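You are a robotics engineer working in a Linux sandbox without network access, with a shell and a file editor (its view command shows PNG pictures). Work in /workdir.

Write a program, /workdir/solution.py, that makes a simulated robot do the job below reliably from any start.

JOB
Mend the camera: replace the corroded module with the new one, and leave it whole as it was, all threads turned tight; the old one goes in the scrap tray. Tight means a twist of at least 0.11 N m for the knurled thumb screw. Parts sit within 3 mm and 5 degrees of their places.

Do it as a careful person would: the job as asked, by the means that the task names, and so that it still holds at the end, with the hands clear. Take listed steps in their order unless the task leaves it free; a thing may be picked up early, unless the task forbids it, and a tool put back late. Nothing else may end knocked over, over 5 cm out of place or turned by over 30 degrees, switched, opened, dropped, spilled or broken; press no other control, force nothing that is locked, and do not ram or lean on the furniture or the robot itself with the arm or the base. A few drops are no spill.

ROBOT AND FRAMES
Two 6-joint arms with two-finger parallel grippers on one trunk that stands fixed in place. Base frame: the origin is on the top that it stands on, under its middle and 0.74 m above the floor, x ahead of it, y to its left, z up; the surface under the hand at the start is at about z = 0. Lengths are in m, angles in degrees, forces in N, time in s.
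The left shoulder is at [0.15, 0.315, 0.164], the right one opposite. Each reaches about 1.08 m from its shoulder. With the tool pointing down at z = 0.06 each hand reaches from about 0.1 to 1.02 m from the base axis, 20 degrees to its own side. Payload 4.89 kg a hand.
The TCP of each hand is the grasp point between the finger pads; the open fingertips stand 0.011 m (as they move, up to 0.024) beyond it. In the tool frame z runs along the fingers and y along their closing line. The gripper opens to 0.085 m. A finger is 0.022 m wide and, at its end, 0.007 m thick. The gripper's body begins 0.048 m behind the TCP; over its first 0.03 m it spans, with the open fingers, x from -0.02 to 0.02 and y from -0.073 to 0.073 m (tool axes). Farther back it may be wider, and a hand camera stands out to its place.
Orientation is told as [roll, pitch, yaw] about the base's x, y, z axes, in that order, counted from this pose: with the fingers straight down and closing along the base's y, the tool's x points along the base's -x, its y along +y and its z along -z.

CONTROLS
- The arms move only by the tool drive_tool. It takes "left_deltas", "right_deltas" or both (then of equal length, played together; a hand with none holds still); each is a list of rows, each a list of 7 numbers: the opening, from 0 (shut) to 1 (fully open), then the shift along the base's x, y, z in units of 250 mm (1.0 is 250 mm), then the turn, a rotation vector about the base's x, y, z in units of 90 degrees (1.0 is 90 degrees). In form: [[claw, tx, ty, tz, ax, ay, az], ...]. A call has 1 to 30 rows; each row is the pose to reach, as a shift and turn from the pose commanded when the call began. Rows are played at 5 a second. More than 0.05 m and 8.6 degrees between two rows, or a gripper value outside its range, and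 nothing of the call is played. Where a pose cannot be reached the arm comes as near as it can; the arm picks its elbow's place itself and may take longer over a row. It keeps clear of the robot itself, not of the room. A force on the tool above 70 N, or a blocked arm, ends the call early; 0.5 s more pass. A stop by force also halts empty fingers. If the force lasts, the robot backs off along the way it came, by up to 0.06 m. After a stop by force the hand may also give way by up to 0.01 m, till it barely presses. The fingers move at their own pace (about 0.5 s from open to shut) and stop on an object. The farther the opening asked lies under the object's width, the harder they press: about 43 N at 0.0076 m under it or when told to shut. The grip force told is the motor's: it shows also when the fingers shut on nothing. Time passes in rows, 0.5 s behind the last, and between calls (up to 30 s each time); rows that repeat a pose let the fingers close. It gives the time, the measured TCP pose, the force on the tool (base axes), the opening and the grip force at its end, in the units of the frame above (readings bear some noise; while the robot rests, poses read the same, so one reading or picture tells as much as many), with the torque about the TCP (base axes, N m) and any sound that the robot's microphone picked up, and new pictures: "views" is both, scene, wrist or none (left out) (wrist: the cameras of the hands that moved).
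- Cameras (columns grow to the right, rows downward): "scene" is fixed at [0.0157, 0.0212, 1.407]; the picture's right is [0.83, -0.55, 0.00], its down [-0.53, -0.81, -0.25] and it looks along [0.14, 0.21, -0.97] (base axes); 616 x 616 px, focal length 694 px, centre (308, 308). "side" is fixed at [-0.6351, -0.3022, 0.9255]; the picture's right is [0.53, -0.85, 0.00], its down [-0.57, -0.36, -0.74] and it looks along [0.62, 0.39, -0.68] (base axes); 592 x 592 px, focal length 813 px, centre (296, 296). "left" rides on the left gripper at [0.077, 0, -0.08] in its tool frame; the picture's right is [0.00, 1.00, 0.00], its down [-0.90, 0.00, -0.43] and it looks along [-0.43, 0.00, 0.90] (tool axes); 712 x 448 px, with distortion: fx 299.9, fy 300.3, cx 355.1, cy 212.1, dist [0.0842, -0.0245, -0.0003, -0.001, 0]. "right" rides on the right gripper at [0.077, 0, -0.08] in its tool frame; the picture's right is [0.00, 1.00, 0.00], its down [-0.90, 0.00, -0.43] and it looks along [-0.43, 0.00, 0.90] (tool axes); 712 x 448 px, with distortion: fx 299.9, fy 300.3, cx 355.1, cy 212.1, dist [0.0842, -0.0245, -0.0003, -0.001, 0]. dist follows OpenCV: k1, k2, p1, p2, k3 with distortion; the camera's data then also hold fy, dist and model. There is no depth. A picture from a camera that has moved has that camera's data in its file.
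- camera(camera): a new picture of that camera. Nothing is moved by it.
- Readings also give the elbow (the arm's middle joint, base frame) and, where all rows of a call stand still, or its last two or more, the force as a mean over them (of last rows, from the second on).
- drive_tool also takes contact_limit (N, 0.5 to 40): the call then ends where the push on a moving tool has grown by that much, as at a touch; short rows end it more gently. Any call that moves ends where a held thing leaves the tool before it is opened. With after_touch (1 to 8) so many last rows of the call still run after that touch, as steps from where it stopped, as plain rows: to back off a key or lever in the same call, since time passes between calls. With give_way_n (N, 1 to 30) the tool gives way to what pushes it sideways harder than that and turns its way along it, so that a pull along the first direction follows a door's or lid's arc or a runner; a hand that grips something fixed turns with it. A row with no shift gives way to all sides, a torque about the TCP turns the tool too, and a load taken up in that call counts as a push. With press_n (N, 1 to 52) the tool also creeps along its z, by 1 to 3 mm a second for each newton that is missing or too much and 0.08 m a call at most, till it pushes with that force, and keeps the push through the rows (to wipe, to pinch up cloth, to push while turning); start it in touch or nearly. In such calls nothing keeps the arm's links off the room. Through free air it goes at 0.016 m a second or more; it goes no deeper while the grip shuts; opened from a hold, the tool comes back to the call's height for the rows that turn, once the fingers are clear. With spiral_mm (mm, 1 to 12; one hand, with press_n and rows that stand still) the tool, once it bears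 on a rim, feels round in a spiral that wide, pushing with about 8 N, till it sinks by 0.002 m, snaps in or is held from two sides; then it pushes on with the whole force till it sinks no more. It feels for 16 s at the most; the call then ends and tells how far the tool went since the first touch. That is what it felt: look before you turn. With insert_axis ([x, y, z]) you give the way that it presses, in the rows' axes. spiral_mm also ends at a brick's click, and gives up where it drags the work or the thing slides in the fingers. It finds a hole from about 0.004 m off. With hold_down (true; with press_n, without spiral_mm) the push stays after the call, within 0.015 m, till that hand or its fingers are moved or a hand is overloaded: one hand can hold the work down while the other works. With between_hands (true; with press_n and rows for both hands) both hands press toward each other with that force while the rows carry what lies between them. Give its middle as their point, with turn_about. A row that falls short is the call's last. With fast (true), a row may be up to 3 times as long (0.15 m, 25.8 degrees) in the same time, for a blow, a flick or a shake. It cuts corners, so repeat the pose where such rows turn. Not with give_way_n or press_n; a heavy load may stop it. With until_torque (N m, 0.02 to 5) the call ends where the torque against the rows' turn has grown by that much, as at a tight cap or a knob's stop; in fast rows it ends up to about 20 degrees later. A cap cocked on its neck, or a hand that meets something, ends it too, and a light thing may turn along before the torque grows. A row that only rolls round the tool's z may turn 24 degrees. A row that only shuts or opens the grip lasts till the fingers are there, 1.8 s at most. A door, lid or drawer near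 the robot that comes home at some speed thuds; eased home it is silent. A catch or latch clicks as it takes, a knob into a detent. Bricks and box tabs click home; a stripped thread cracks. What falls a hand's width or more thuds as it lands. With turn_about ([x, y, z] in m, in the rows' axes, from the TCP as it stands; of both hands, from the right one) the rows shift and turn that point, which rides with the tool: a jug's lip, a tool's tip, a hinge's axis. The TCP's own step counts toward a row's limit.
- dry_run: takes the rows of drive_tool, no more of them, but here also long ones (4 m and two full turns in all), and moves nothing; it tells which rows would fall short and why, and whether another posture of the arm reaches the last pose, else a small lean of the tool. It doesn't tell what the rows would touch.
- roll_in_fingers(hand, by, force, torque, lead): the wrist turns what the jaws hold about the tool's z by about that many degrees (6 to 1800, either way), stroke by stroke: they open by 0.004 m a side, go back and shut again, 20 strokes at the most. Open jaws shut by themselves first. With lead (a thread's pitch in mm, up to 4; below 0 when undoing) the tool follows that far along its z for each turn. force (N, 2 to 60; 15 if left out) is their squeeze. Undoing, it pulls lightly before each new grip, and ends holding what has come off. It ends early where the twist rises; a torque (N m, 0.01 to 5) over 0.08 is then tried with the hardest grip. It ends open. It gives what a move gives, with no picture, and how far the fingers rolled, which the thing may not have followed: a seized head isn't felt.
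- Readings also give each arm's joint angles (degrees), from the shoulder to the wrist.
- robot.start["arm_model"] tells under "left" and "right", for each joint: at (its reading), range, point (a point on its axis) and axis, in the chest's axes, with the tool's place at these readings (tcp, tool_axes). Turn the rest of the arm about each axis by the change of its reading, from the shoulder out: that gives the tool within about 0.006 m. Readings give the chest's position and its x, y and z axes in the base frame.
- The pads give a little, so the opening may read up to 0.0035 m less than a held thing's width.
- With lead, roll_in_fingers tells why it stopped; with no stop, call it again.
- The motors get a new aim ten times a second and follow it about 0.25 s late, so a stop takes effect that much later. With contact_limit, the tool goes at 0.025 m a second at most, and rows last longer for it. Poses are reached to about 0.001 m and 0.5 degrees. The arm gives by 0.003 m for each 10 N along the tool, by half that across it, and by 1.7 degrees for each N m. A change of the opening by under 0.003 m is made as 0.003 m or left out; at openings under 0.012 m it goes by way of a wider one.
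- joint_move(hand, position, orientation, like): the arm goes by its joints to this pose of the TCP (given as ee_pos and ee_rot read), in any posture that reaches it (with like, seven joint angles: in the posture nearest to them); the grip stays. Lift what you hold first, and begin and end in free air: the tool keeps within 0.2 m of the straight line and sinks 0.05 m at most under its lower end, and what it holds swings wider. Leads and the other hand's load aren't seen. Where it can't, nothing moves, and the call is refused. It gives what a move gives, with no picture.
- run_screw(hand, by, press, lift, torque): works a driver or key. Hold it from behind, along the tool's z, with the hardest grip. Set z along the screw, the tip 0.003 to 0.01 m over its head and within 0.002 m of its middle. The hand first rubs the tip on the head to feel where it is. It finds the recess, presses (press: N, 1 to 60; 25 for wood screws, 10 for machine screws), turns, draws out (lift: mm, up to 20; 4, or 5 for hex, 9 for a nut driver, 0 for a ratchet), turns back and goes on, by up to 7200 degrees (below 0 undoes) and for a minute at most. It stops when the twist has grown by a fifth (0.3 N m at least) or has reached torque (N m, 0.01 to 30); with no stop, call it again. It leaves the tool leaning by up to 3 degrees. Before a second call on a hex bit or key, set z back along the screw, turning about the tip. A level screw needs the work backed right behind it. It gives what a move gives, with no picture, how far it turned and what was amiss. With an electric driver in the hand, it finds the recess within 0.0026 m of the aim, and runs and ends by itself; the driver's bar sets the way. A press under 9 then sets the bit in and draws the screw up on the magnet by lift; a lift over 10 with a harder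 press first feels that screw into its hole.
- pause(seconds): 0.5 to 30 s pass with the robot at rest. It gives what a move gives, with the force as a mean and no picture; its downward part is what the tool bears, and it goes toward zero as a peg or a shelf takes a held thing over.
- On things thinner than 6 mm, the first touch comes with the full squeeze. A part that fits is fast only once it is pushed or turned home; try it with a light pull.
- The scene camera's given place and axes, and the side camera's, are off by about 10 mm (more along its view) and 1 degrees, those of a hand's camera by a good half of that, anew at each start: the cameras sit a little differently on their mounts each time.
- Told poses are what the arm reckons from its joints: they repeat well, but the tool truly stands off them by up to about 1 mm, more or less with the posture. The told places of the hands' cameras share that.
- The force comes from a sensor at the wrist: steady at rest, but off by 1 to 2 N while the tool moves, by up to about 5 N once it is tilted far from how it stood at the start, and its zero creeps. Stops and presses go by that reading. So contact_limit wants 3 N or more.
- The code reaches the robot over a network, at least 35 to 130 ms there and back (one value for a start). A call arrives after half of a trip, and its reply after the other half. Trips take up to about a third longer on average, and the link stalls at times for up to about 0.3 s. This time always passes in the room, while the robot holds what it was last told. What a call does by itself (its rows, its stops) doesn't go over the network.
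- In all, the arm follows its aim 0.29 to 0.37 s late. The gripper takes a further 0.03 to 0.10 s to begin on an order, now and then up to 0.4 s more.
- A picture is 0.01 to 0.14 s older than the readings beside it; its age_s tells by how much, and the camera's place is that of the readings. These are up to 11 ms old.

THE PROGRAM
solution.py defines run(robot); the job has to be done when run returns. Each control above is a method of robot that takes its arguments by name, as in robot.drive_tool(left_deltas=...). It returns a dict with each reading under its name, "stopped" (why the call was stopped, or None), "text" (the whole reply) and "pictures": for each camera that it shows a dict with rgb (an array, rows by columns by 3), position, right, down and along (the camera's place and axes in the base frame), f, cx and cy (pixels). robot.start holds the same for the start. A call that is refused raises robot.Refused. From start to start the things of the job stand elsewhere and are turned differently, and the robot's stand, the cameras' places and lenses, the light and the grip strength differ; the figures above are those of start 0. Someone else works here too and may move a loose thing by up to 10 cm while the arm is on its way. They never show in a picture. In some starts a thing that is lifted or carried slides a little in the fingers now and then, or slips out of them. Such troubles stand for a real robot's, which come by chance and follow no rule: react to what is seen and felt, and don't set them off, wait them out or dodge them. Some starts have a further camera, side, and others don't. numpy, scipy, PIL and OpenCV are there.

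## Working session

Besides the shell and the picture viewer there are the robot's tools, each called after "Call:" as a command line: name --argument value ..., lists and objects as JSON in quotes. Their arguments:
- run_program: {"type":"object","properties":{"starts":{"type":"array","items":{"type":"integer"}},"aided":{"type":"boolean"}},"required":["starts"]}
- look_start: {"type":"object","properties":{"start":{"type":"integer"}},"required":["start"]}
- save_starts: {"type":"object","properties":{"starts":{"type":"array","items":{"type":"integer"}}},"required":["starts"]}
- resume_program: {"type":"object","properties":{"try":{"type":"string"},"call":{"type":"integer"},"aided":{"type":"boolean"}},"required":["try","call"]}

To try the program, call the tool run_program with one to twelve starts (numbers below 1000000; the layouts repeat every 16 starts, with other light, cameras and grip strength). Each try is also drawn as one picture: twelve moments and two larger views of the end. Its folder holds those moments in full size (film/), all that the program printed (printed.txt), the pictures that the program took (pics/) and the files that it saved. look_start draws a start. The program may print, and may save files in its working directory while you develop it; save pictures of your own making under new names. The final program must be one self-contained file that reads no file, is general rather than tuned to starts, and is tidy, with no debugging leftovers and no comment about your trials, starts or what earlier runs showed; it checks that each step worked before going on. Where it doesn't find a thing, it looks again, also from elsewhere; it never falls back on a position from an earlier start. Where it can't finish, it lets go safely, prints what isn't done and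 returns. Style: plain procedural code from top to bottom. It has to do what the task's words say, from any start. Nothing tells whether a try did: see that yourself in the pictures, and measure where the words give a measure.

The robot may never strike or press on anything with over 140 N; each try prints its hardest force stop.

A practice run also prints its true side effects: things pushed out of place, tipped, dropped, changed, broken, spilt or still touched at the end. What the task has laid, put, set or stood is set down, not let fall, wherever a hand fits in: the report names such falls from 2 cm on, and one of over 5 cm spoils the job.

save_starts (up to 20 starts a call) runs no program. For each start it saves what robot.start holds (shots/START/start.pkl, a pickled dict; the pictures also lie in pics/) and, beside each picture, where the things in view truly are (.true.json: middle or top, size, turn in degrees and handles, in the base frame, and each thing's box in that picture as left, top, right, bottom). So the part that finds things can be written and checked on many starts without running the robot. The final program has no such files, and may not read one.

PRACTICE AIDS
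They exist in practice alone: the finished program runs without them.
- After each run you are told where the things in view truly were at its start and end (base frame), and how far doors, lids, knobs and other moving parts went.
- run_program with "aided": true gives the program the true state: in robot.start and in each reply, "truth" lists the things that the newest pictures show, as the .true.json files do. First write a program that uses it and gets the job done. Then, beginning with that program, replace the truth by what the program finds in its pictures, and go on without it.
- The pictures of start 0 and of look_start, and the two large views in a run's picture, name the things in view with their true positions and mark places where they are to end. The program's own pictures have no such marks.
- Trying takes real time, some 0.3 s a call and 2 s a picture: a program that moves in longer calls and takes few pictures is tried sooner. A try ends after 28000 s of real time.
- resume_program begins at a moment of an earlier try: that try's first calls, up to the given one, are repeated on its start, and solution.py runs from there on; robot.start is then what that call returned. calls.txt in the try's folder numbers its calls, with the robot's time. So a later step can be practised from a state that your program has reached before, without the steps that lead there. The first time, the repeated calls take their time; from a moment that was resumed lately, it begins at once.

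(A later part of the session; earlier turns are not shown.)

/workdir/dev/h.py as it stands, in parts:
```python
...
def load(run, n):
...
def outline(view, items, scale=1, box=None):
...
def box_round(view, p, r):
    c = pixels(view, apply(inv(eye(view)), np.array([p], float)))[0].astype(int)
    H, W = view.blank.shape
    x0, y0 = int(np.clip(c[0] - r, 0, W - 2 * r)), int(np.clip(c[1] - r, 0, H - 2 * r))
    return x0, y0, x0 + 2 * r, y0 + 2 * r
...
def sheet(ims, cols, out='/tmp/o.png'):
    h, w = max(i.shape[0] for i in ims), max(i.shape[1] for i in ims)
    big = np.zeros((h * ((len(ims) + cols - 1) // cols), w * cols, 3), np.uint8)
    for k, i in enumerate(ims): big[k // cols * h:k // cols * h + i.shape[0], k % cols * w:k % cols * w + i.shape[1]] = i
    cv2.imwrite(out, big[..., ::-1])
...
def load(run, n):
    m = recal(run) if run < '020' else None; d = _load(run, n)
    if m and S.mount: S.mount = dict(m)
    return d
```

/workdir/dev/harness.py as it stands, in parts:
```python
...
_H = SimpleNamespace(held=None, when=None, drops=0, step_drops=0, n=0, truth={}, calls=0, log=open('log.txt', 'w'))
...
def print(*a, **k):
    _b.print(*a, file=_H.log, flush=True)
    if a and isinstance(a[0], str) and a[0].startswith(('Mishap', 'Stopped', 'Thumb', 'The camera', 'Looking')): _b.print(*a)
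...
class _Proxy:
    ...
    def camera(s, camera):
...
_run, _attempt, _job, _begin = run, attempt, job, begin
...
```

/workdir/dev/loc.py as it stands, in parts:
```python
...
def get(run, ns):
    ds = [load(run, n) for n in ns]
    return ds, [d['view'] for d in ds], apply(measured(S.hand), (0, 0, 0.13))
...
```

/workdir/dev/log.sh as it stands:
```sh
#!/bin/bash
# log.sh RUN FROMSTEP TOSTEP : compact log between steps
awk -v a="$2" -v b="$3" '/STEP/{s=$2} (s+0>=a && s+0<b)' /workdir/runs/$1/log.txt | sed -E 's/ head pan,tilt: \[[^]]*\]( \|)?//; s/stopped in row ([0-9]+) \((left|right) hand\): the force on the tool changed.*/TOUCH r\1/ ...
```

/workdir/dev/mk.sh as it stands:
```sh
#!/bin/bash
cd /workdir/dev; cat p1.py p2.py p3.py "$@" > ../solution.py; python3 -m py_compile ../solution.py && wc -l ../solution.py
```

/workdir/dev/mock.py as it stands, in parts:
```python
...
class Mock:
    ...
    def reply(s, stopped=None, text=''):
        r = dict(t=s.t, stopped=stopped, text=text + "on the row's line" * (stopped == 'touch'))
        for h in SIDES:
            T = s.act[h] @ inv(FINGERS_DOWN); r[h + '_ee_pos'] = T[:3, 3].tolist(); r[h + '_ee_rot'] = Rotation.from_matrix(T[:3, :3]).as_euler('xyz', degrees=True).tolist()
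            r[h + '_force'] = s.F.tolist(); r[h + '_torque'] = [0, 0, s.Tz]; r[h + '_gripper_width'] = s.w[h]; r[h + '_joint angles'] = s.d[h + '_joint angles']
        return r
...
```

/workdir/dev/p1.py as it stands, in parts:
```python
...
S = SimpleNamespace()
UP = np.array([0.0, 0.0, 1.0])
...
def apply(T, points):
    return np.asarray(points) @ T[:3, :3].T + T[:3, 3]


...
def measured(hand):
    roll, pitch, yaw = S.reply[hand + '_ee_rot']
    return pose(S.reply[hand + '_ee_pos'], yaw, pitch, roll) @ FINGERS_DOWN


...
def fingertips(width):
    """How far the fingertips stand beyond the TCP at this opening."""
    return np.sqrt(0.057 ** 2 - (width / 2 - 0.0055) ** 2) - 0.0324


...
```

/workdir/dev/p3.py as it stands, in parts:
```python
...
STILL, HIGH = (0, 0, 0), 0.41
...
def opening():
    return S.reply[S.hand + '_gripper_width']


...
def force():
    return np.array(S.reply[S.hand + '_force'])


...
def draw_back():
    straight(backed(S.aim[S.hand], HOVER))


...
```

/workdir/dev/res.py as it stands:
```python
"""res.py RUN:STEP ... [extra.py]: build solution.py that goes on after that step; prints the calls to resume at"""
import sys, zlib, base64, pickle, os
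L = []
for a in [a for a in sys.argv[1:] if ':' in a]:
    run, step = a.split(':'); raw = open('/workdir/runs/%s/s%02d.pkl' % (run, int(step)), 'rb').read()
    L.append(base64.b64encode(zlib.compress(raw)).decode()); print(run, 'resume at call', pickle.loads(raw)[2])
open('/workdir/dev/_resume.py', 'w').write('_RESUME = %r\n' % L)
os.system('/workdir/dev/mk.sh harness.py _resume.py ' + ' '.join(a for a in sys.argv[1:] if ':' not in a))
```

```bash
cd /workdir; F='s/put_in_seat>//; s/shift_part>//; s/attempt>//; s/\] \[[^]]*\] F/] F/; s/stopped in row [0-9]+: //'; dev/log.sh 025_start63 12 13 260 | sed -E "$F" | grep -v "examine>look_at\|pic v\|Done" | cut -c1-200 | head -75
```

```text
  STEP 12 call 349
   c350 856 r look_again>look_at>go 8 [0.2273,-0.193,0.1695] F [-1.0,-0.6,-0.6] Tz 0.0 w 0.0852 
  FIT cover like 0.99 [ 228.2 -193.7    0. ] z([0. 0. 1.]) y0.2 moved [ 0.9 -0.4  0. ] [0.  0.  0.2] err [ 1.2  0.3 -0.5] truth [0.227,-0.194,0.028] yaw 0.0 tilt 0
  PLAN ('cover','seat') right lean 0 w 0.058 seat board xy [ 0.  0. 34.] 0.2s
   c352 860 r bring>go 11 [0.2284,-0.194,0.0906] F [-0.3,-0.5,0.2] Tz 0.02 w 0.0744 
  FIT cover like 0.99 [ 228.3 -193.7    0. ] z([0. 0. 1.]) y0.2 moved [0.1 0.1 0. ] [0. 0. 0.] err [ 1.3  0.3 -0.5] truth [0.227,-0.194,0.028] yaw 0.0 tilt 0
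   c354 861 r pick>straight 3 [0.2278,-0.1932,0.0532] F [-0.4,-0.4,0.4] Tz 0.01 w 0.0744 
   c355 864 r pick>straight 9 [0.2282,-0.1934,0.0311] F [-0.3,-0.4,0.4] Tz 0.01 w 0.0744 
   c356 866 r pick>set_fingers 3 [0.2281,-0.1934,0.0312] F [-0.9,-1.1,0.3] Tz 0.01 w 0.058 
   c357 869 r pick>shift 9 [0.2285,-0.1939,0.0447] F [0.1,-0.1,-1.7] Tz 0.01 w 0.058 
   c358 870 r pick>straight 5 [0.2283,-0.194,0.1128] F [-0.3,-0.5,-1.9] Tz -0.01 w 0.058 
  HOLD cover True [-0.8 -0.   0.7] [ 0.  -0.7  0.4] was err [1.5 0.  0.1] now err [ 0.4 -0.   0.8] truth [0.227,-0.194,0.109] yaw 0.0 tilt 0 own yaw 0.6
   c360 876 r carry_to>go 22 [0.0323,-0.1489,0.1125] F [0.1,0.3,-1.7] Tz 0.01 w 0.058 
  HOLD cover False [0. 0. 0.] [0. 0. 0.] was err [0.3 0.1 0.5] now err [0.3 0.1 0.5] truth [0.032,-0.15,0.109] yaw 90.0 tilt 1 own yaw 90.0
   c362 879 r lower>shift 8 [0.0324,-0.1486,0.0794] F [-0.3,-0.7,-1.5] Tz 0.02 w 0.058 
   c363 881 r lower>shift 13 [0.0324,-0.149,0.0695] F [-0.8,-0.8,-1.0] Tz 0.02 w 0.058 TOUCH r8
   c364 882 r ease_in>shift 2 [0.0324,-0.1491,0.0695] F [-0.7,-0.1,-1.4] Tz 0.0 w 0.058 
   c365 884 r ease_in>shift 6 [0.0323,-0.1487,0.0672] F [-0.5,-0.5,-1.4] Tz 0.0 w 0.058 TOUCH r4
   c366 885 r ease_in>shift 2 [0.0323,-0.1485,0.0674] F [-0.5,-0.8,-1.4] Tz 0.0 w 0.058 
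   c367 886 r ease_in>shift 4 [0.0322,-0.1486,0.0665] F [-0.7,-0.7,-0.8] Tz 0.0 w 0.058 TOUCH r3
  EASED 2.0
   c368 888 r let_go>set_fingers 3 [0.0322,-0.1485,0.0666] F [-0.5,-0.9,0.3] Tz 0.0 w 0.066 
   c369 890 r press_cover>shift 15 [0.0324,-0.1491,0.0635] F [0.0,-0.8,-0.3] Tz -0.01 w 0.066 TOUCH r7
   c370 892 r press_cover>shift 15 [0.0325,-0.1482,0.0636] F [1.9,0.0,0.6] Tz 0.05 w 0.0644 TOUCH r7
  PRESSED 3.6
Mishap: the cover does not lie flat on the base
   c371 894 r recover>set_fingers 3 [0.0327,-0.1474,0.0641] F [-0.2,-0.9,-0.1] Tz 0.0 w 0.0728 
   c372 896 r recover>shift 6 [0.0323,-0.149,0.1484] F [-0.5,-0.7,-0.6] Tz -0.02 w 0.0732 
  LOCATE cover sure 0.94 [  32.3 -150.    38. ] z([-0.007 -0.047  0.999]) y90.3 tilt 3 board [-0. -0. 38.] err [ 1.1 -0.3  0.5] truth [0.031,-0.151,0.065] yaw 91.0 tilt 3 4.8s
  PLAN ('cover','seat') right lean 0 w 0.058 stage board xy [ -24. -175.    0.] 1.2s
   c384 929 r bring>go 12 [0.0317,-0.154,0.1286] F [-1.7,-0.8,0.0] Tz 0.0 w 0.074 
   c385 931 r pick>straight 3 [0.0323,-0.1526,0.0907] F [-0.8,-0.8,0.1] Tz 0.01 w 0.074 
   c386 933 r pick>straight 9 [0.0324,-0.1517,0.0685] F [-0.5,-0.9,0.3] Tz 0.01 w 0.074 
   c387 935 r pick>set_fingers 3 [0.0324,-0.1518,0.0681] F [-0.8,-1.2,0.5] Tz 0.02 w 0.058 
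   c388 937 r pick>shift 8 [0.032,-0.152,0.0812] F [0.2,-3.5,-3.8] Tz 0.06 w 0.058 
   c389 938 r pick>straight 3 [0.0323,-0.151,0.1165] F [-0.3,-1.3,-0.5] Tz -0.01 w 0.0488 the held thing left the tool
Mishap: the cover slipped out of the fingers
   c390 940 r recover>set_fingers 3 [0.0324,-0.1511,0.1164] F [-0.4,-1.1,-0.5] Tz -0.02 w 0.0572 
   c391 941 r recover>shift 3 [0.0325,-0.1512,0.1499] F [-0.5,-0.5,-0.5] Tz -0.01 w 0.0572 
  LOCATE cover sure 0.91 [  33.1 -150.6   37.7] z([-0.013 -0.038  0.999]) y90.0 tilt 2 board [-1. -1. 38.] err [-0.2  0.3  0.2] truth [0.033,-0.152,0.065] yaw 89.0 tilt 2 3.6s
  PLAN ('cover','seat') right lean 0 w 0.058 stage board xy [ -24. -175.    0.] 1.0s
   c400 965 r bring>go 16 [0.0326,-0.1544,0.1283] F [-0.2,0.1,0.2] Tz 0.0 w 0.074 
   c401 966 r pick>straight 3 [0.0327,-0.153,0.0909] F [-0.9,-0.8,0.4] Tz 0.01 w 0.074 
   c402 970 r pick>straight 9 [0.0331,-0.1537,0.0679] F [-0.5,-0.5,0.0] Tz -0.01 w 0.0768 the force on the tool passed its limit at 70 N (the readings are from after the stop)
   c403 971 r pick>set_fingers 3 [0.0334,-0.1535,0.0681] F [-1.0,-0.7,-0.6] Tz 0.04 w 0.058 
   c404 974 r pick>shift 8 [0.0327,-0.1566,0.0788] F [-1.1,-9.0,-7.1] Tz -0.07 w 0.058 
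   c405 975 r pick>straight 3 [0.0332,-0.1517,0.116] F [-0.4,-0.7,-0.5] Tz 0.0 w 0.0488 the held thing left the tool
Mishap: the cover slipped out of the fingers
   c406 976 r recover>set_fingers 3 [0.0331,-0.1519,0.1159] F [-0.3,-0.6,-0.6] Tz 0.0 w 0.0568 
   c407 978 r recover>shift 3 [0.0332,-0.1521,0.1503] F [-0.6,-0.4,-0.1] Tz -0.01 w 0.0568 
  LOCATE cover sure 0.86 [  32.7 -150.8   34.2] z([ 0.011 -0.004  1.   ]) y89.6 tilt 1 board [-1. -0. 34.] err [ 1.  -1.  -0.3] truth [0.032,-0.15,0.062] yaw 90.0 tilt 0 5.5s
  PLAN ('cover','seat') right lean 0 w 0.058 seat board xy [ 0.  0. 34.] 0.2s
   c415 1000 r bring>go 16 [0.0322,-0.1491,0.1251] F [0.0,-0.6,0.2] Tz 0.0 w 0.0744 
   c416 1001 r pick>straight 3 [0.0324,-0.15,0.0865] F [-0.8,-0.3,0.3] Tz 0.0 w 0.0744 
   c417 1004 r pick>straight 9 [0.0322,-0.1499,0.0643] F [-0.4,-0.8,0.3] Tz 0.04 w 0.0744 
   c418 1006 r pick>set_fingers 3 [0.0322,-0.1499,0.0645] F [-0.2,-0.5,0.4] Tz 0.02 w 0.058 
   c419 1008 r pick>shift 8 [0.0321,-0.1512,0.0766] F [-0.1,-3.6,-5.6] Tz 0.01 w 0.058 
   c420 1010 r pick>straight 3 [0.0322,-0.1502,0.1124] F [-0.7,-0.8,0.3] Tz 0.0 w 0.0492 the held thing left the tool
Mishap: the cover slipped out of the fingers
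   c421 1011 r recover>set_fingers 3 [0.0321,-0.1502,0.1124] F [-0.7,-1.1,0.0] Tz 0.0 w 0.0576 
   c422 1012 r recover>shift 3 [0.0323,-0.1502,0.15] F [-0.8,-0.3,-0.4] Tz 0.0 w 0.0576 
  LOCATE cover sure 0.96 [  32.4 -150.8   34.5] z([ 0.004 -0.002  1.   ]) y90.0 tilt 0 board [-1. -0. 34.] err [ 0.5 -0.9 -0. ] truth [0.032,-0.15,0.062] yaw 90.0 tilt 0 4.3s
  PLAN ('cover','seat') right lean 0 w 0.058 seat board xy [ 0.  0. 34.] 0.2s
   c434 1044 r bring>go 13 [0.0321,-0.1494,0.1241] F [-0.5,-0.4,0.6] Tz 0.02 w 0.0744 
   c435 1046 r pick>straight 3 [0.032,-0.1497,0.0869] F [-0.2,-0.6,0.2] Tz 0.02 w 0.0744 
   c436 1048 r pick>straight 9 [0.0322,-0.1496,0.0647] F [-0.6,-0.6,0.2] Tz 0.02 w 0.0744 
   c437 1050 r pick>set_fingers 3 [0.0322,-0.1496,0.0649] F [-0.1,0.0,-0.2] Tz 0.0 w 0.058 
   c438 1052 r pick>shift 8 [0.0319,-0.1511,0.0777] F [-0.7,-6.1,-6.2] Tz -0.01 w 0.058 
   c439 1054 r pick>straight 3 [0.0324,-0.1493,0.1135] F [-0.4,-0.2,-0.1] Tz 0.0 w 0.0472 the held thing left the tool
Mishap: the cover slipped out of the fingers
   c440 1055 r recover>set_fingers 3 [0.0324,-0.1492,0.1131] F [-0.7,0.0,-0.2] Tz 0.0 w 0.0552 
   c441 1056 r recover>shift 3 [0.0325,-0.1492,0.15] F [-0.6,-1.1,0.0] Tz 0.0 w 0.0552 
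  LOCATE cover sure 0.98 [  33.  -150.1   34.2] z([0.008 0.001 1.   ]) y89.8 tilt 0 board [-0. -1. 34.] err [ 1.2 -0.  -0.3] truth [0.032,-0.15,0.062] yaw 90.0 tilt 0 3.4s
  PLAN ('cover','seat') right lean 0 w 0.058 seat board xy [ 0.  0. 34.] 0.2s
   c450 1079 r bring>go 16 [0.032,-0.1501,0.1246] F [0.3,-1.0,0.3] Tz 0.01 w 0.0744 
```

```bash
cd /workdir; F='s/put_in_seat>//; s/shift_part>//; s/attempt>//; s/\] \[[^]]*\] F/] F/; s/stopped in row [0-9]+: //'; dev/log.sh 025_start55 12 13 260 | sed -E "$F" | grep -v "examine>look_at\|Done" | cut -c1-200 | sed -n '13,42p';  dev/log.sh 025_start63 12 13 | grep -A9 "not lie flat" | grep pic; for r in 025_start55; do :; done
```

```text
   c621 1104 r pick>straight 5 [0.2637,-0.0945,0.1129] F [-0.2,0.0,-2.0] Tz -0.01 w 0.058 
  c622 pic v061 right ['bring','shift_part']
  HOLD cover True [ 0.1 -0.1 -0. ] [0.2 0.2 0.1] was err [0.6 0.7 0.6] now err [0.8 0.6 0.6] truth [0.263,-0.095,0.109] yaw -45.0 tilt 0 own yaw -45.1
   c623 1107 r carry_to>go 8 [0.2262,-0.2699,0.1125] F [0.1,0.7,-1.7] Tz 0.02 w 0.058 
  c624 pic v062 right ['bring','shift_part']
  HOLD cover False [0. 0. 0.] [0. 0. 0.] was err [0.3 0.2 0.2] now err [0.3 0.2 0.2] truth [0.226,-0.27,0.109] yaw -45.0 tilt 0 own yaw -45.1
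   c625 1110 r lower>shift 8 [0.2257,-0.2698,0.0802] F [0.0,0.2,-1.0] Tz 0.01 w 0.058 
   c626 1112 r lower>shift 13 [0.2251,-0.2688,0.0689] F [-3.5,3.5,-2.9] Tz -0.01 w 0.058 TOUCH r8
   c627 1113 r ease_in>shift 2 [0.2246,-0.2693,0.0691] F [-0.7,3.1,-2.3] Tz -0.04 w 0.058 
   c628 1115 r ease_in>shift 5 [0.2248,-0.2687,0.0681] F [-0.6,1.0,-1.7] Tz 0.01 w 0.058 TOUCH r4
   c629 1116 r ease_in>shift 2 [0.2248,-0.2686,0.0682] F [-0.2,1.3,-1.5] Tz 0.04 w 0.058 
   c630 1118 r ease_in>shift 5 [0.2249,-0.2688,0.0666] F [-0.8,1.0,-1.0] Tz 0.0 w 0.058 TOUCH r5
  EASED 1.8
   c631 1119 r let_go>set_fingers 3 [0.2249,-0.2687,0.0665] F [-0.5,0.5,0.5] Tz -0.01 w 0.0662 
   c632 1121 r press_cover>shift 15 [0.2258,-0.2682,0.0639] F [0.7,1.7,3.2] Tz 0.02 w 0.0673 TOUCH r6
   c633 1123 r press_cover>shift 15 [0.2256,-0.2678,0.0636] F [-0.1,0.8,1.0] Tz 0.0 w 0.0662 TOUCH r6
  PRESSED 4.1
Mishap: the cover does not lie flat on the base
   c634 1125 r recover>set_fingers 3 [0.2256,-0.268,0.0631] F [0.0,0.5,0.3] Tz 0.0 w 0.0745 
   c635 1127 r recover>shift 6 [0.2249,-0.2687,0.1491] F [-0.5,0.5,0.0] Tz -0.04 w 0.0745 
  c637 pic v063 right ['examine','look_at']
  c640 pic v064 right ['examine','look_at']
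  c642 pic v065 right ['examine','look_at']
  LOCATE cover sure 0.95 [ 225.4 -268.7   34.2] z([0.001 0.005 1.   ]) y-45.1 tilt 0 board [-1.  1. 34.] err [ 1.4  1.4 -0.3] truth [0.224,-0.27,0.062] yaw -45.0 tilt 0 4.4s
  PLAN ('cover','seat') right lean 0 w 0.058 seat board xy [ 0. -0. 34.] 0.3s
   c643 1151 r bring>go 20 [0.2257,-0.2698,0.1251] F [0.4,0.2,-0.1] Tz 0.0 w 0.0745 
   c644 1152 r pick>straight 3 [0.2255,-0.2696,0.0865] F [-0.7,1.2,0.9] Tz 0.02 w 0.0745 
   c645 1155 r pick>straight 9 [0.2256,-0.2696,0.0647] F [-0.3,0.3,1.3] Tz 0.03 w 0.0745 
   c646 1157 r pick>set_fingers 3 [0.2256,-0.2696,0.0648] F [-0.6,0.4,2.9] Tz 0.0 w 0.058 
   c647 1159 r pick>shift 8 [0.226,-0.2698,0.0693] F [1.3,-1.0,-1.1] Tz 0.06 w 0.058 TOUCH r6
  c374 pic v057 right ['examine','look_at']
  c377 pic v058 right ['examine','look_at']
```

```bash
cd /workdir; cat > /tmp/a.py <<'E'
exec(open('/workdir/dev/h.py').read())
ims=[]
for n in (55,56,57,58,59):
    try: d=load('025_start63',n)
    except Exception as e: continue
    v=d['view']; p=S.things['board'][:3,3]+0.05*UP
    if n>=57: ims.append(outline(v,[],3,box_round(v,p,110))[:, :])
    print(n,d['who'],[(t['centre'],t.get('tilt')) for t in d['truth'] if 'screw' in t['name'] or 'cover' in t['name']])
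sheet(ims,3)
for n in (62,63,64):
    d=load('025_start55',n); print(n,[(t['centre'],t.get('tilt')) for t in d['truth'] if 'screw' in t['name'] or 'cover' in t['name']])
E
python3 /tmp/a.py
```

```text
55 ['attempt', 'attempt', 'bring', 'shift_part'] [([0.227, -0.194, 0.109], 0), ([0.165, -0.193, 0.09], 0), ([0.289, -0.193, 0.09], 0)]
56 ['attempt', 'attempt', 'bring', 'shift_part'] [([0.032, -0.15, 0.109], 1), ([0.031, -0.212, 0.091], 1), ([0.032, -0.088, 0.089], 1)]
57 ['look_again', 'search', 'examine', 'look_at'] [([0.031, -0.15, 0.065], 3), ([0.032, -0.212, 0.047], 0), ([0.041, -0.092, 0.049], 3)]
58 ['look_again', 'search', 'examine', 'look_at'] [([0.032, -0.151, 0.065], 3), ([0.032, -0.212, 0.047], 0), ([0.043, -0.093, 0.049], 1)]
59 ['look_again', 'search', 'examine', 'look_at'] [([0.031, -0.151, 0.065], 3), ([0.032, -0.212, 0.047], 0), ([0.043, -0.093, 0.049], 1)]
62 [([0.226, -0.27, 0.109], 0), ([0.182, -0.226, 0.09], 0), ([0.27, -0.314, 0.09], 0)]
63 [([0.224, -0.27, 0.062], 0), ([0.181, -0.226, 0.047], 0), ([0.269, -0.314, 0.047], 0)]
64 [([0.224, -0.27, 0.062], 0), ([0.181, -0.226, 0.047], 0), ([0.269, -0.314, 0.047], 0)]
```

View /tmp/o.png

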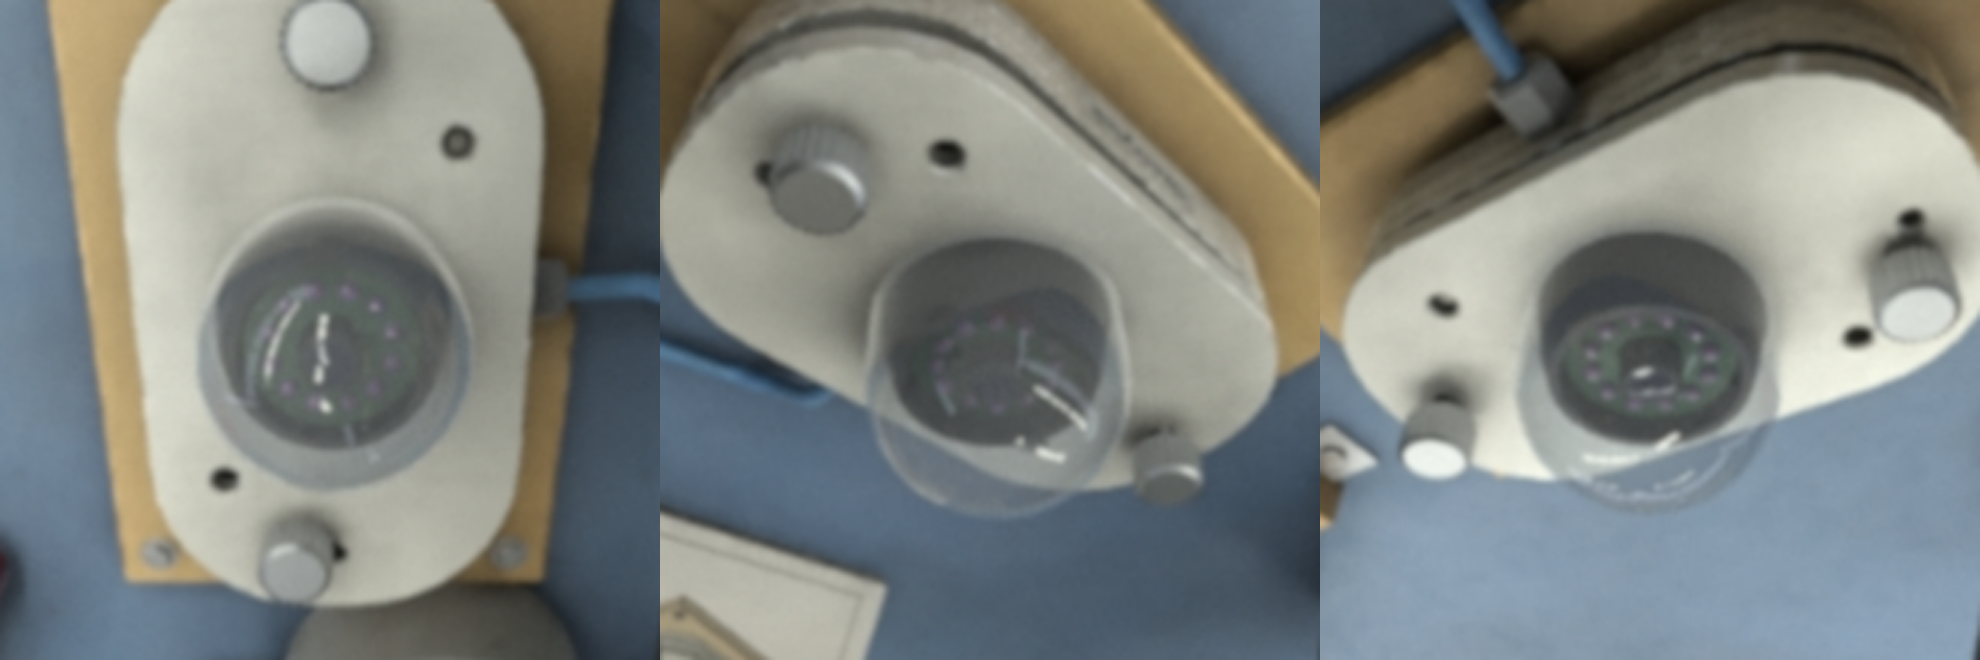

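```bash
cd /workdir; cat > dev/x3.py <<'E'
def _tell(tag):
    r = S.robot.r.camera(camera=S.hand); B = S.things['board']
    _b.print('%-6s h%5.1f' % (tag, 1000 * apply(measured(S.hand), (0, 0, fingertips(opening())))[2] - 42), np.round(apply(inv(B), measured(S.hand)[:3, 3])[:2] * 1000, 1), np.round(force(), 1), 'w%.1f' % (opening() * 1000), *[(np.round(apply(inv(B), t['centre']) * 1000).astype(int).tolist(), t.get('tilt')) for t in r['truth'] if 'screw' in t['name'] or 'cover' in t['name']], 'stop' * bool(S.reply['stopped']))
_play = play
def play(steps, **o):
    r = _play(steps, **o)
    names = [f.name for f in _tb.extract_stack()]
    if 'put_in_seat' in names: _tell([n for n in names if n in ('lower', 'ease_in', 'let_go', 'press_cover', 'draw_back', 'put_in_seat')][-1][:6])
    return r
_put = put_in_seat
def put_in_seat(goal):
    try: _put(goal)
    except Trouble as t: _b.print(t); _play([(S.width[S.hand], STILL, STILL)] * 10); _tell('wait'); draw_back(); _tell('back')
    raise SystemExit
def run(robot):
    _H.rng = np.random.default_rng(1)
    try: _run(_Proxy(robot))
    except SystemExit: pass
E
python3 dev/res.py 025_start55:12 025_start63:12 x3.py
```

```text
1823 ../solution.py
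025_start55 resume at call 612
025_start63 resume at call 349
```

Call:
resume_program --try "025_start63" --call 349 --aided true

```text
start 63: the program ran to its end; ended at 894 s after 31 calls; force stops 2, the hardest at 70 N; side effects: dc cover does not stay where it was left; picture: runs/026_start63/film.png
truly, at the start (base frame, m): infrared lamp ring middle [0.032, -0.15, 0.053], turned 90.0 degrees; lens shroud middle [0.032, -0.15, 0.046], turned 90.0 degrees; dome cover middle [0.032, -0.15, 0.062], turned 90.0 degrees; new module middle [-0.063, 0.101, 0.015], turned 125.0 degrees; knurled thumb screw middle [0.032, -0.212, 0.043], turned 90.0 degrees; knurled thumb screw middle [0.032, -0.088, 0.043], turned 90.0 degrees; corroded module middle [0.032, -0.15, 0.045], turned 90.0 degrees; scrap top [0.206, -0.02, 0.004], turned 63.0 degrees
truly, at the end (base frame, m): infrared lamp ring middle [0.032, -0.151, 0.053], turned 69.0 degrees; lens shroud middle [0.031, -0.15, 0.046], turned 79.0 degrees; dome cover middle [0.032, -0.151, 0.065], turned 91.0 degrees; new module middle [0.032, -0.15, 0.045], turned -91.0 degrees; knurled thumb screw middle [0.032, -0.212, 0.047], turned 149.0 degrees; knurled thumb screw middle [0.038, -0.085, 0.049], turned 150.0 degrees; corroded module middle [0.207, -0.019, 0.025], turned 60.0 degrees; scrap top [0.206, -0.02, 0.004], turned 63.0 degrees; scrap tray middle [0.206, -0.02, 0.013], turned 63.0 degrees; leaflet middle [-0.27, -0.062, 0.133], turned 101.0 degrees
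lower  h 18.2 [ 1.  -0.4] [-0.9 -0.4 -1.1] w58.0 ([0, 0, 77], 0) ([-62, 0, 58], 0) ([62, 0, 58], 0) 
lower  h  6.6 [ 0.9 -0.3] [-0.6 -1.  -0.8] w58.0 ([-1, 0, 66], 3) ([-62, 0, 47], 0) ([58, -1, 49], 2) stop
ease_i h  6.3 [ 0.9 -0.3] [-0.7 -0.7 -0.8] w58.0 ([-1, 0, 65], 3) ([-62, 0, 47], 0) ([58, -1, 49], 2) 
ease_i h  6.4 [ 0.9 -0.3] [-0.7 -0.9 -0.9] w58.0 ([-1, 0, 65], 3) ([-62, 0, 47], 0) ([58, -1, 49], 2) stop
let_go h  8.2 [ 0.9 -0.3] [-0.4 -0.4  0.1] w66.0 ([0, 1, 65], 3) ([-62, 0, 47], 0) ([64, -3, 49], 2) 
press_ h  3.6 [ 1.1 -0.7] [-0.7 -0.3  0.2] w66.0 ([-1, 0, 65], 2) ([-62, 0, 47], 0) ([65, -7, 49], 2) stop
press_ h  3.7 [1.4 0.1] [-0.3 -0.8  0.1] w66.4 ([0, 0, 65], 2) ([-62, 0, 47], 0) ([64, -5, 49], 3) stop
the cover does not lie flat on the base
wait   h  3.8 [ 1.5 -0. ] [-0.3 -0.4  0. ] w66.4 ([0, 0, 65], 2) ([-62, 0, 47], 0) ([65, -6, 49], 2) stop
draw_b h 63.6 [1.2 0.2] [-0.4 -0.9 -0.2] w66.0 ([-1, 1, 65], 3) ([-62, 0, 47], 0) ([65, -6, 49], 4) 
back   h 63.6 [1.2 0.2] [-0.4 -0.9 -0.2] w66.0 ([-1, 1, 65], 3) ([-62, 0, 47], 0) ([66, -5, 49], 3)
```

Call:
resume_program --try "025_start55" --call 612 --aided true

```text
start 55: the program ran to its end; ended at 1122 s after 26 calls; force stops 0; side effects: none; picture: runs/027_start55/film.png
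truly, at the start (base frame, m): infrared lamp ring middle [0.225, -0.27, 0.053], turned -45.0 degrees; lens shroud middle [0.225, -0.27, 0.046], turned -45.0 degrees; dome cover middle [0.225, -0.27, 0.062], turned -45.0 degrees; new module middle [0.176, -0.393, 0.015], turned -48.0 degrees; knurled thumb screw middle [0.181, -0.226, 0.043], turned -45.0 degrees; knurled thumb screw middle [0.269, -0.314, 0.043], turned -45.0 degrees; corroded module middle [0.225, -0.27, 0.045], turned -45.0 degrees; scrap top [0.45, -0.314, 0.004], turned -51.0 degrees; leaflet middle [0.518, -0.085, 0.133], turned -48.0 degrees; scrap tray middle [0.45, -0.314, 0.013], turned -51.0 degrees
truly, at the end (base frame, m): infrared lamp ring middle [0.225, -0.27, 0.054], turned -44.0 degrees; lens shroud middle [0.225, -0.27, 0.046], turned -31.0 degrees; dome cover middle [0.224, -0.27, 0.062], turned -45.0 degrees; new module middle [0.224, -0.27, 0.046], turned 135.0 degrees; knurled thumb screw middle [0.181, -0.226, 0.047], turned 140.0 degrees; knurled thumb screw middle [0.269, -0.314, 0.047], turned 175.0 degrees; corroded module middle [0.451, -0.313, 0.025], turned -15.0 degrees; scrap top [0.45, -0.314, 0.004], turned -51.0 degrees; scrap tray middle [0.45, -0.314, 0.013], turned -51.0 degrees; leaflet middle [0.518, -0.085, 0.133], turned -48.0 degrees
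lower  h 18.0 [-0.2  0.4] [-0.3  0.7 -1.1] w58.0 ([0, -1, 77], 0) ([-62, 0, 58], 0) ([61, 0, 58], 0) 
lower  h  5.7 [-0.3  0. ] [-0.7 -0.2 -1.4] w58.0 ([-2, -1, 65], 2) ([-63, -1, 47], 0) ([61, -4, 49], 2) stop
ease_i h  5.9 [-0.3  0. ] [-0.6  0.2 -0.8] w58.0 ([-2, -1, 65], 2) ([-63, -1, 47], 0) ([61, -4, 49], 2) 
ease_i h  5.3 [-0.4  0.1] [-0.4 -0.1  0.8] w58.0 ([-2, -1, 64], 2) ([-63, -1, 47], 0) ([61, -4, 49], 2) stop
let_go h  7.3 [-0.4  0.1] [-0.4  0.5  1.1] w66.2 ([0, -2, 62], 0) ([-63, -1, 47], 0) ([62, 0, 47], 0) 
press_ h  0.4 [-0.2  0.5] [-0.6  0.5  1.9] w66.2 ([-1, -1, 61], 0) ([-63, -1, 47], 0) ([62, 0, 47], 0) stop
draw_b h 60.0 [-0.4  0.3] [-0.2  0.4 -0.5] w66.2 ([-1, -1, 62], 0) ([-63, -1, 47], 0) ([62, 0, 47], 0)
```

```bash
cd /workdir; ls; ls dev; wc -l dev/p*.py; cat dev/mk.sh
```

```text
__pycache__
bak
dev
pics
runs
shots
solution.py
start0
_resume.py
ba.py
bench.py
drops.py
dry_lim.pkl
e1.py
e10.py
e2.py
e3.py
e4.py
e5.py
e6.py
e7.py
e8.py
e9.py
ed.py
h.py
harness.py
held.py
k1.py
k2.py
k3.py
kin.py
l1.py
l2.py
l3.py
l4.py
lib0.py
loc.py
log.sh
m1.npy
m1z.npy
mk.sh
mock.py
mocks.sh
mont.py
p1.py
p2.py
p3.py
plug.py
res.py
shape.py
t1.py
t2.py
t3.py
t4.py
v1.py
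vis.py
x1.py
x2.py
x3.py
  381 dev/p1.py
  320 dev/p2.py
 1016 dev/p3.py
   13 dev/plug.py
 1730 total
#!/bin/bash
cd /workdir/dev; cat p1.py p2.py p3.py "$@" > ../solution.py; python3 -m py_compile ../solution.py && wc -l ../solution.py
```

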